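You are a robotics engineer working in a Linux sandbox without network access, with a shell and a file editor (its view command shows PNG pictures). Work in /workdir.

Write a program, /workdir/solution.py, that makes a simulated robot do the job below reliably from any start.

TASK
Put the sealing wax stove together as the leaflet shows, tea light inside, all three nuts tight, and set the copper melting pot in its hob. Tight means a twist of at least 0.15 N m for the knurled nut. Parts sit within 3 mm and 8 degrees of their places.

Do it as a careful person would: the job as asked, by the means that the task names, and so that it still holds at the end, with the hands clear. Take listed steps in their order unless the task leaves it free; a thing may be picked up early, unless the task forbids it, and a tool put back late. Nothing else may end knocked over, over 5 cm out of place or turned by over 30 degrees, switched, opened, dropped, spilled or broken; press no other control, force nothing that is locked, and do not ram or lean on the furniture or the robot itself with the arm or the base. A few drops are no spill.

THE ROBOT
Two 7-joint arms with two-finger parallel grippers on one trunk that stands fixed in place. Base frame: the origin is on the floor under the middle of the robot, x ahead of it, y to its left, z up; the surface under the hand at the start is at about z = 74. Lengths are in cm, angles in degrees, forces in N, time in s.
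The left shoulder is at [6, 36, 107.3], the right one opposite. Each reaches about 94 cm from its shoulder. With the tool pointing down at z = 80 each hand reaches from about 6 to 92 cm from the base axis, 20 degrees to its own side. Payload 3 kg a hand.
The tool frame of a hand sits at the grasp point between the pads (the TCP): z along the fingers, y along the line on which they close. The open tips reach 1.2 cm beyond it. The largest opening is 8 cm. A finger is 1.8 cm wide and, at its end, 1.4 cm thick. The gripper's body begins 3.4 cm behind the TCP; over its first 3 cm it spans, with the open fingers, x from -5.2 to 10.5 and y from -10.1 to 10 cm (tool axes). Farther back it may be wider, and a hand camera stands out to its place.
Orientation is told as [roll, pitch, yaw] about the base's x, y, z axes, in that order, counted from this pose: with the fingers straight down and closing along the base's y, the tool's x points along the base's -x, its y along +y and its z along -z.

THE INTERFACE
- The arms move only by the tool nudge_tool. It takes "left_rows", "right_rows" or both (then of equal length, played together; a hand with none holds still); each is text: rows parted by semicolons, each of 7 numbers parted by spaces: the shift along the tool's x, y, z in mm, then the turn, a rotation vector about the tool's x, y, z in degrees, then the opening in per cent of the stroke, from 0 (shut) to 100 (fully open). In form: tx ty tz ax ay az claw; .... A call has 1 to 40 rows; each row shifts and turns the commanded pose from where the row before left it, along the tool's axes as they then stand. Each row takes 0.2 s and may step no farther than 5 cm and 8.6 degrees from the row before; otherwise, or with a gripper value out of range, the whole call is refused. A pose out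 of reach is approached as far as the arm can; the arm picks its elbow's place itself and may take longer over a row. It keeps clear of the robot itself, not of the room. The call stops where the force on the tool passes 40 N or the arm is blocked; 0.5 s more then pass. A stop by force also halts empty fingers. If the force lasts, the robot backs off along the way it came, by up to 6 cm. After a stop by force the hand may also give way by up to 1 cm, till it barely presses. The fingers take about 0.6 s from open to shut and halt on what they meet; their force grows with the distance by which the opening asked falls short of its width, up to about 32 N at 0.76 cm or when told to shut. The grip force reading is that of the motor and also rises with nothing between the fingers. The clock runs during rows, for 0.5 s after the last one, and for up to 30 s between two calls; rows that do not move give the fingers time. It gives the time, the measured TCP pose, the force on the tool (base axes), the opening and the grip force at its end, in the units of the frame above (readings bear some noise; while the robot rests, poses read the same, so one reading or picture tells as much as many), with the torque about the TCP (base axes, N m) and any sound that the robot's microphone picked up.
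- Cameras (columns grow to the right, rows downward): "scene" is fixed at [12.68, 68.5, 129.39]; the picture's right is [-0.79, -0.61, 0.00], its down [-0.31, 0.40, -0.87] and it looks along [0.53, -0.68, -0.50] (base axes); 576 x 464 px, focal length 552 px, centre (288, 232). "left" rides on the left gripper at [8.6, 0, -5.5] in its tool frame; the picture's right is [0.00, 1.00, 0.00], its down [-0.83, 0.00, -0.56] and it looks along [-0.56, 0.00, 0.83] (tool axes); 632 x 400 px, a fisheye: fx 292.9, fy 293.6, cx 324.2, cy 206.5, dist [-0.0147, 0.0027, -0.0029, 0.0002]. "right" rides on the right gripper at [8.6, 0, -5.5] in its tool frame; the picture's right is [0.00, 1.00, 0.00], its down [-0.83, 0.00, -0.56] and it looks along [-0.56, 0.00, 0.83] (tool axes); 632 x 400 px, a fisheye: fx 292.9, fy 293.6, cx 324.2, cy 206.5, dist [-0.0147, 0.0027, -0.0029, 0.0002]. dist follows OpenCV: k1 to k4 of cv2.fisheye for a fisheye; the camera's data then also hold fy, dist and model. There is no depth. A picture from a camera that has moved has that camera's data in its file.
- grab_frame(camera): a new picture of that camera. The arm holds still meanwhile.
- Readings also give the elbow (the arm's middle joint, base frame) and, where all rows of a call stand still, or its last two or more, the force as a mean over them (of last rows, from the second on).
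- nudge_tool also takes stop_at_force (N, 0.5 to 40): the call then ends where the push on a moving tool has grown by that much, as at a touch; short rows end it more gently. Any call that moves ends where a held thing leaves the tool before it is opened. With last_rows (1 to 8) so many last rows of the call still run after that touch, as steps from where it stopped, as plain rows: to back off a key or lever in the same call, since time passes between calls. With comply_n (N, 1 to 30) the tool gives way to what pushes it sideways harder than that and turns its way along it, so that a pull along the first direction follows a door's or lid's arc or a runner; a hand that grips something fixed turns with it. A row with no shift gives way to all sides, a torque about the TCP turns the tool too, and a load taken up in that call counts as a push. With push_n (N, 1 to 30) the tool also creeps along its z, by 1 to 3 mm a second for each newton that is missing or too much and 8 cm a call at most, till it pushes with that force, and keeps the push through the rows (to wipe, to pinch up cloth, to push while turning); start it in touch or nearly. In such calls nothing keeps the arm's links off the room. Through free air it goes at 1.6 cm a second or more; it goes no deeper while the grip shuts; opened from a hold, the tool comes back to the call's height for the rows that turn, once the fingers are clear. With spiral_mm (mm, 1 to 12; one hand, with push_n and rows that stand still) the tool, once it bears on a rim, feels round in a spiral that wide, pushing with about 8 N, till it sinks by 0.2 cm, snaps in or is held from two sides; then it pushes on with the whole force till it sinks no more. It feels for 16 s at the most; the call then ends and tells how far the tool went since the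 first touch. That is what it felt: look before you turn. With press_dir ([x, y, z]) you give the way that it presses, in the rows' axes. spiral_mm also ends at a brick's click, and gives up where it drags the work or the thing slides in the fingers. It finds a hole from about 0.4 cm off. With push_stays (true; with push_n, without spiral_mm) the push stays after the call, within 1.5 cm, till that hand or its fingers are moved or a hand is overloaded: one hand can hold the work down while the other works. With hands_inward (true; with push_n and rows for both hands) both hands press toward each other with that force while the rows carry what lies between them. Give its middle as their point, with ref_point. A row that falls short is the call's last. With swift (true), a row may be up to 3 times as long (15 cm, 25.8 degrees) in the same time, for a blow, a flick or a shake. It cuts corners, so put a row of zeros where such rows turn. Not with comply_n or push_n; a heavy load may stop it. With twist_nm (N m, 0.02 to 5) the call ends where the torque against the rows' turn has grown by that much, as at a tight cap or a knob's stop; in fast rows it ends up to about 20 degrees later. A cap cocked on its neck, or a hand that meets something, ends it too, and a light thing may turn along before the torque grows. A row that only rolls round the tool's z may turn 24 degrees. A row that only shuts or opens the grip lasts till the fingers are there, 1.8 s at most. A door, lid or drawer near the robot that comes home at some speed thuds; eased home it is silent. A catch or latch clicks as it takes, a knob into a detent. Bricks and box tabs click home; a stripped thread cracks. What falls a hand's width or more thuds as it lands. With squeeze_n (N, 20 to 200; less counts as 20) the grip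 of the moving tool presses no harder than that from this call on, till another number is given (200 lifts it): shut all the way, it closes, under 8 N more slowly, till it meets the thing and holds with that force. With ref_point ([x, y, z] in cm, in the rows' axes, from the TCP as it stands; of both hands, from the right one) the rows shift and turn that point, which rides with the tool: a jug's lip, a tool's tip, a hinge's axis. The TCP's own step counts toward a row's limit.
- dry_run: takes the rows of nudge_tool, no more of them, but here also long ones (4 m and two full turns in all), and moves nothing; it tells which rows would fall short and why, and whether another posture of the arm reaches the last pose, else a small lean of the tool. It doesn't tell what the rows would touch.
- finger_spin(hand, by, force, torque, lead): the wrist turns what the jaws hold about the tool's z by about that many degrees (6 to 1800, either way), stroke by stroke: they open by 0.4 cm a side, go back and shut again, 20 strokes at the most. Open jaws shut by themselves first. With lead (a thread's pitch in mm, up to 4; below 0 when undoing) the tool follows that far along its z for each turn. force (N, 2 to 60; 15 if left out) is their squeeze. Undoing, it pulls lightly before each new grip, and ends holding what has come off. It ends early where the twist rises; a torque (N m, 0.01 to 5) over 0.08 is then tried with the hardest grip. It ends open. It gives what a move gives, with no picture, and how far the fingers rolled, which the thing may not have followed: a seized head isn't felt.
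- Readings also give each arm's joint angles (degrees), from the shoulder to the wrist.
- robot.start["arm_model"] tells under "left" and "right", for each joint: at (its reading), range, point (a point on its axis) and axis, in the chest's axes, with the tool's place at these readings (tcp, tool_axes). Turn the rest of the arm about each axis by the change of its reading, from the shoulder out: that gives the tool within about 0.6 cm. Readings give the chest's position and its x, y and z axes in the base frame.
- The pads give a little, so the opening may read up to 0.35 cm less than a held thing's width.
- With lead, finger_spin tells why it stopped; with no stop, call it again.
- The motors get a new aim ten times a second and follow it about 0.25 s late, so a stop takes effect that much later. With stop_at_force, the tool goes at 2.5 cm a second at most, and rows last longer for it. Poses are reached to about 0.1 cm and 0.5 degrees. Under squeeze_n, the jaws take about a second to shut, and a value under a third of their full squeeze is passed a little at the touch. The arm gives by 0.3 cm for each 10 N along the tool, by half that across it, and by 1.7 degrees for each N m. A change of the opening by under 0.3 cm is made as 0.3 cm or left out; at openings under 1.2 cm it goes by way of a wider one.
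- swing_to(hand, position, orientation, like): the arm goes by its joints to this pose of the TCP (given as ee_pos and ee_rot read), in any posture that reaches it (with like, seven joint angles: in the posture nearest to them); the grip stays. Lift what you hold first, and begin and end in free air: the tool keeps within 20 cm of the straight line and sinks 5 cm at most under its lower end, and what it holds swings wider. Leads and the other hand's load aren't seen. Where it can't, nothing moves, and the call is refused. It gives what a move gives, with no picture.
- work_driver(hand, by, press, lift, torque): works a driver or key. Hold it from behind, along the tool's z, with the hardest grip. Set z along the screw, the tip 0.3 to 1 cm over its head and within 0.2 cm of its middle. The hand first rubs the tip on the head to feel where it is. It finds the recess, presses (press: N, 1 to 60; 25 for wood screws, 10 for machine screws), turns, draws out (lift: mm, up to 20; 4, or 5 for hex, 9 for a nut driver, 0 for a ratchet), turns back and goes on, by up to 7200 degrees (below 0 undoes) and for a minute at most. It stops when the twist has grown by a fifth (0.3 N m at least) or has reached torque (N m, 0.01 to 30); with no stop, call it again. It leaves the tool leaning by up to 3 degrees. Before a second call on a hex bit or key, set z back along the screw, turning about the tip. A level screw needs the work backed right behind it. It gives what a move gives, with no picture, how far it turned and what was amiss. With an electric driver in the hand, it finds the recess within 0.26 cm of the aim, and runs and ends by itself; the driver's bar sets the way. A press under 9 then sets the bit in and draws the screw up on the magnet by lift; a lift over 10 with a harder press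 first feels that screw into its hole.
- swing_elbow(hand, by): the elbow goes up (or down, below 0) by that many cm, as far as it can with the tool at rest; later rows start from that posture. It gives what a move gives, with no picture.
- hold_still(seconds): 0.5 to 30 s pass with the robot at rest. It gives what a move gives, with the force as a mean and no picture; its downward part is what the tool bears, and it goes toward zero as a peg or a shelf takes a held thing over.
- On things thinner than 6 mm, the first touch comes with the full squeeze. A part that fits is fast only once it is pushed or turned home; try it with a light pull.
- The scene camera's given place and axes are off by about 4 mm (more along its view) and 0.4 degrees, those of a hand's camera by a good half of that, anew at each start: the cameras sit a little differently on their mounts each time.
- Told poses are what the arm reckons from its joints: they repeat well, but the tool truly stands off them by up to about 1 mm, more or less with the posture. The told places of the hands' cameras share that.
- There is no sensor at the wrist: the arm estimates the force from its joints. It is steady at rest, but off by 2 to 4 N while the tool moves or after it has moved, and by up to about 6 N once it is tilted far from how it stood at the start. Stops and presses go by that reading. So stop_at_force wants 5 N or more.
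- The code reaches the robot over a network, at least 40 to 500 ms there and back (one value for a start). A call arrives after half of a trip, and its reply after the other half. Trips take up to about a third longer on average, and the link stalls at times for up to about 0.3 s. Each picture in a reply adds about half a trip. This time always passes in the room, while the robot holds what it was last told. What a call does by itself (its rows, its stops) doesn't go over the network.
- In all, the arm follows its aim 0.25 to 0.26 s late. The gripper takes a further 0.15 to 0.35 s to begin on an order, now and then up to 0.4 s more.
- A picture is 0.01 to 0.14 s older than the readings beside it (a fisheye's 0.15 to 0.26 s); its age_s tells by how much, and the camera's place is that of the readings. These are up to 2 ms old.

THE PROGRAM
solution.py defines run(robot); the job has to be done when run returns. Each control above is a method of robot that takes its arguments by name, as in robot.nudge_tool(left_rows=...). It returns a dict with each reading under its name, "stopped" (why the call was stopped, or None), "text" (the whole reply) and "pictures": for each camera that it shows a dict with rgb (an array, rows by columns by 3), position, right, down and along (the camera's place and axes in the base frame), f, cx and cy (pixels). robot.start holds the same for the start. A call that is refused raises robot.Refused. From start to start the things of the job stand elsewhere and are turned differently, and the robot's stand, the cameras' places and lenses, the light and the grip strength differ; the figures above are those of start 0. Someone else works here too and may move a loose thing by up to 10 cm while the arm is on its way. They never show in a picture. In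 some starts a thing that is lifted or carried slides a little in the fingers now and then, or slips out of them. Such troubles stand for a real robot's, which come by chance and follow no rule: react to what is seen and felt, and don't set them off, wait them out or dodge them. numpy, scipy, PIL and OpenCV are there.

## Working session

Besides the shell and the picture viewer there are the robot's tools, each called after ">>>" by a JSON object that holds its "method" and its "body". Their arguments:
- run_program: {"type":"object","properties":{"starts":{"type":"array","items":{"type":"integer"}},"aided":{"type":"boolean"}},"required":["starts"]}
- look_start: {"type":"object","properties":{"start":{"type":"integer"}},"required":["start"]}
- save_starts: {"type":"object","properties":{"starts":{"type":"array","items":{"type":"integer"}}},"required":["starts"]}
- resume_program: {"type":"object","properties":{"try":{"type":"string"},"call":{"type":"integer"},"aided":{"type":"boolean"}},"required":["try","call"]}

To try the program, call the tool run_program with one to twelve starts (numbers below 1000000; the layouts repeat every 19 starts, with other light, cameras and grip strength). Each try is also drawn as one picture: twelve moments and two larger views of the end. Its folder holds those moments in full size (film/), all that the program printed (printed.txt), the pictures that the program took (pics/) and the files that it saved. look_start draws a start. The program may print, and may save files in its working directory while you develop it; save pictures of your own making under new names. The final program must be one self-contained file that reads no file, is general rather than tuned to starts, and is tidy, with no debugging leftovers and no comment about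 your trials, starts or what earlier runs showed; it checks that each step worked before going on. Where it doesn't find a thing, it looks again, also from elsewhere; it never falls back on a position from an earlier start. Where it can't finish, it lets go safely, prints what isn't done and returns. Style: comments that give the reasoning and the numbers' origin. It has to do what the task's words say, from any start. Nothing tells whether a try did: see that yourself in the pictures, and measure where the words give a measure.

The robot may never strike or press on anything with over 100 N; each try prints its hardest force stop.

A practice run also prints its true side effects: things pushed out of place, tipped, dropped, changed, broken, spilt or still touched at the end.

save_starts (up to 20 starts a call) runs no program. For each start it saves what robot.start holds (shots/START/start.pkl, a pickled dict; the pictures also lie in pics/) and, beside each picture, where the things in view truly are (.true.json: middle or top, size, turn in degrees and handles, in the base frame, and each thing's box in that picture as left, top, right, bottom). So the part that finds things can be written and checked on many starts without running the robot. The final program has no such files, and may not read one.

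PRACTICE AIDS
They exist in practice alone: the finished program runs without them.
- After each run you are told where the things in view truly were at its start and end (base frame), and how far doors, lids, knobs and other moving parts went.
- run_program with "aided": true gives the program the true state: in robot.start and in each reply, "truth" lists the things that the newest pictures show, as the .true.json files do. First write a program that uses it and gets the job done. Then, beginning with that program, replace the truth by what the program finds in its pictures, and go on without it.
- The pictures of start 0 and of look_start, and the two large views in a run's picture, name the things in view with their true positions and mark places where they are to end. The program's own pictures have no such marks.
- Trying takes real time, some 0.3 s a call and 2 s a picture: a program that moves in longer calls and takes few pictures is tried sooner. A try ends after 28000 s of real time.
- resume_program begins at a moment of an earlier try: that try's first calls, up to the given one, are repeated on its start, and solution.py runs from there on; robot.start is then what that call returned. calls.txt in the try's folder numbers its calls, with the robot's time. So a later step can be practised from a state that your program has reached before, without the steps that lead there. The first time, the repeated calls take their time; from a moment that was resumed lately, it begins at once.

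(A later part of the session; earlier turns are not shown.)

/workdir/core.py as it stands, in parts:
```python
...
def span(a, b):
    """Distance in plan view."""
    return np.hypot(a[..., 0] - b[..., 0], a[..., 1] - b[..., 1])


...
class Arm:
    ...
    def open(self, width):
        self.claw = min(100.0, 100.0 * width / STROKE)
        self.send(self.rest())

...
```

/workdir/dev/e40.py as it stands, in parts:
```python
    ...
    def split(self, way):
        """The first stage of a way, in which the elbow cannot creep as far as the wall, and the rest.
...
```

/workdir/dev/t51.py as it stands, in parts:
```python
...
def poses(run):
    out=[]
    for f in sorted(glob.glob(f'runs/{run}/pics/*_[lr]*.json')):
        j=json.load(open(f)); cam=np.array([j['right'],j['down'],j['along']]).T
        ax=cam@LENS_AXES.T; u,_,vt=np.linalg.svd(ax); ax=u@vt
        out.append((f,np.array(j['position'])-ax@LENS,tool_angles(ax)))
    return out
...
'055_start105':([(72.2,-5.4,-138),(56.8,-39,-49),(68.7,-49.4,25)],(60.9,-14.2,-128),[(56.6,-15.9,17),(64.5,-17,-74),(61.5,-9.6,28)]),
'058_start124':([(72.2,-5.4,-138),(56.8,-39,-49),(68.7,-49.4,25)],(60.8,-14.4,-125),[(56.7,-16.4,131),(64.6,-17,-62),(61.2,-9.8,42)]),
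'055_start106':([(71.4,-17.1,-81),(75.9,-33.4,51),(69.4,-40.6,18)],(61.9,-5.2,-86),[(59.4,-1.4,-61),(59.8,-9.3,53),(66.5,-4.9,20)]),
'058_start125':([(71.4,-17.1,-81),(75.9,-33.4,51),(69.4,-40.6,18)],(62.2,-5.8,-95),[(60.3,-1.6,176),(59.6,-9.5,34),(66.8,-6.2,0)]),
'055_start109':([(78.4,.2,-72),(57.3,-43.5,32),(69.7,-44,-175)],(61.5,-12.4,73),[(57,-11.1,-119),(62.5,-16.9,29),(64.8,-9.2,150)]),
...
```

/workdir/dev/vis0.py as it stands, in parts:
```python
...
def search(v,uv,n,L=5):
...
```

View /workdir/pics/e124.png

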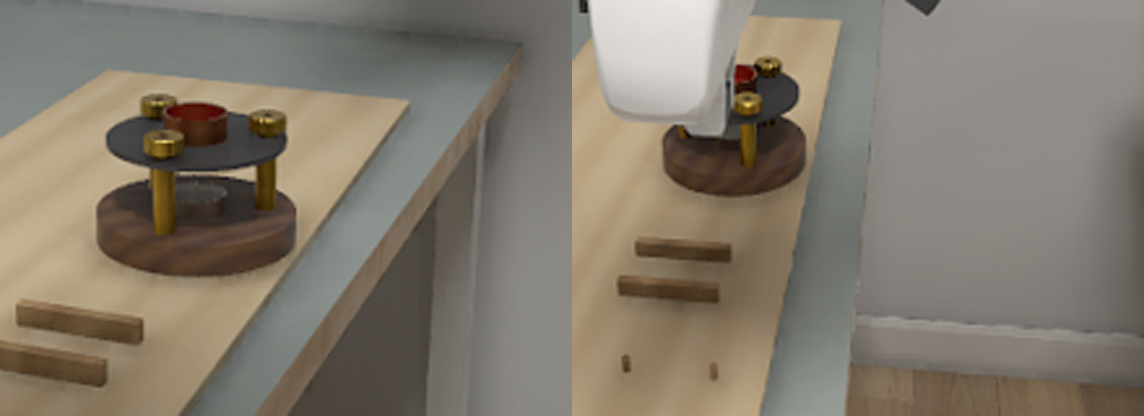

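```bash
cd /workdir && cat > dev/t52.py <<'EOF'
exec(open('dev/t51.py').read().split('# run:')[0])
o=[]
for run,pl in(('058_start124',(61.6,3.7)),('058_start125',(63.7,12.5))):
    P=poses(run); i=[i for i,p in enumerate(P) if span(p[1],np.array(pl))<4.5 and abs(p[1][2]-82)<0.3][-1]
    o.append(cv2.imread(P[i-3][0].replace('.json','.png')))
cv2.imwrite('pics/e124.png',(255*(np.hstack(o)/255.)**0.7).astype(np.uint8))
EOF
python dev/t52.py; cmp solution.py core.py && cmp solution.py runs/058_start126/solution.py && echo same; grep -n "#" solution.py | grep -i -E "start|trial|run |debug|todo|earlier|seen in" ; python - <<'EOF'
import ast,re
s=open('/workdir/solution.py').read(); t=ast.parse(s)
names=[n.name for n in ast.walk(t) if isinstance(n,(ast.FunctionDef,ast.ClassDef))]+[x.id for n in t.body if isinstance(n,ast.Assign) for g in n.targets for x in ast.walk(g) if isinstance(x,ast.Name)]
print('unused',[n for n in names if len(re.findall(r'\b'+n+r'\b',s))<2 and not n.startswith('__')])
print([l.strip() for l in s.split('\n') if re.search(r'\bprint\(|[^.\w]open\(|imwrite|import ',l)])
EOF
```

```text
same
1353:            self.put_down()         # perhaps an earlier one has the place already
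unused ['run']
['from collections import namedtuple', 'from contextlib import suppress', 'from itertools import product', 'import cv2', 'import numpy as np', 'from scipy.ndimage import gaussian_filter1d, maximum_filter', 'from scipy.spatial.transform import Rotation', 'def open(self, width):', 'print(f"{name}: {mishap}")', 'print(f"taking the hands away: {mishap}")', 'print("Not done: " + ", ".join(step[0] for step in steps) if steps else "The stove is built.")']
```

View /workdir/pics/e124.png

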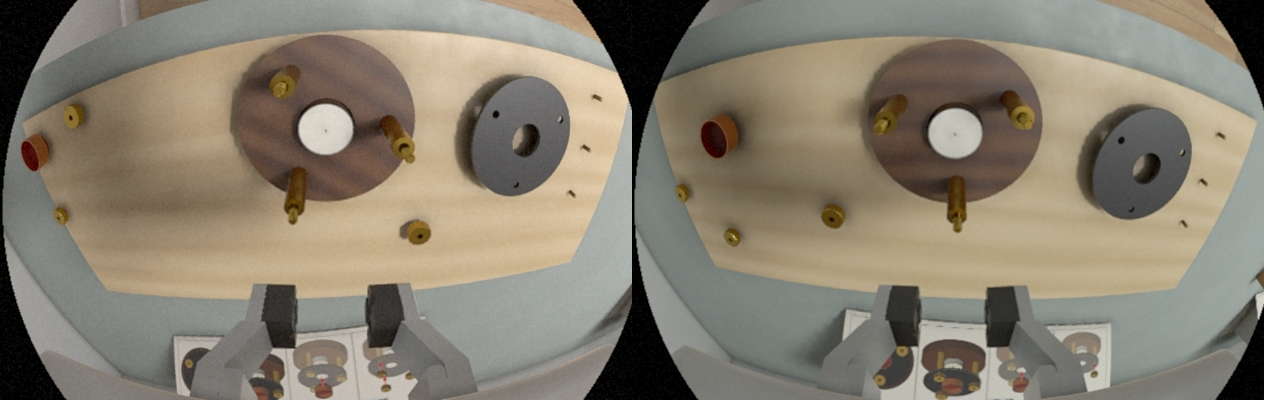

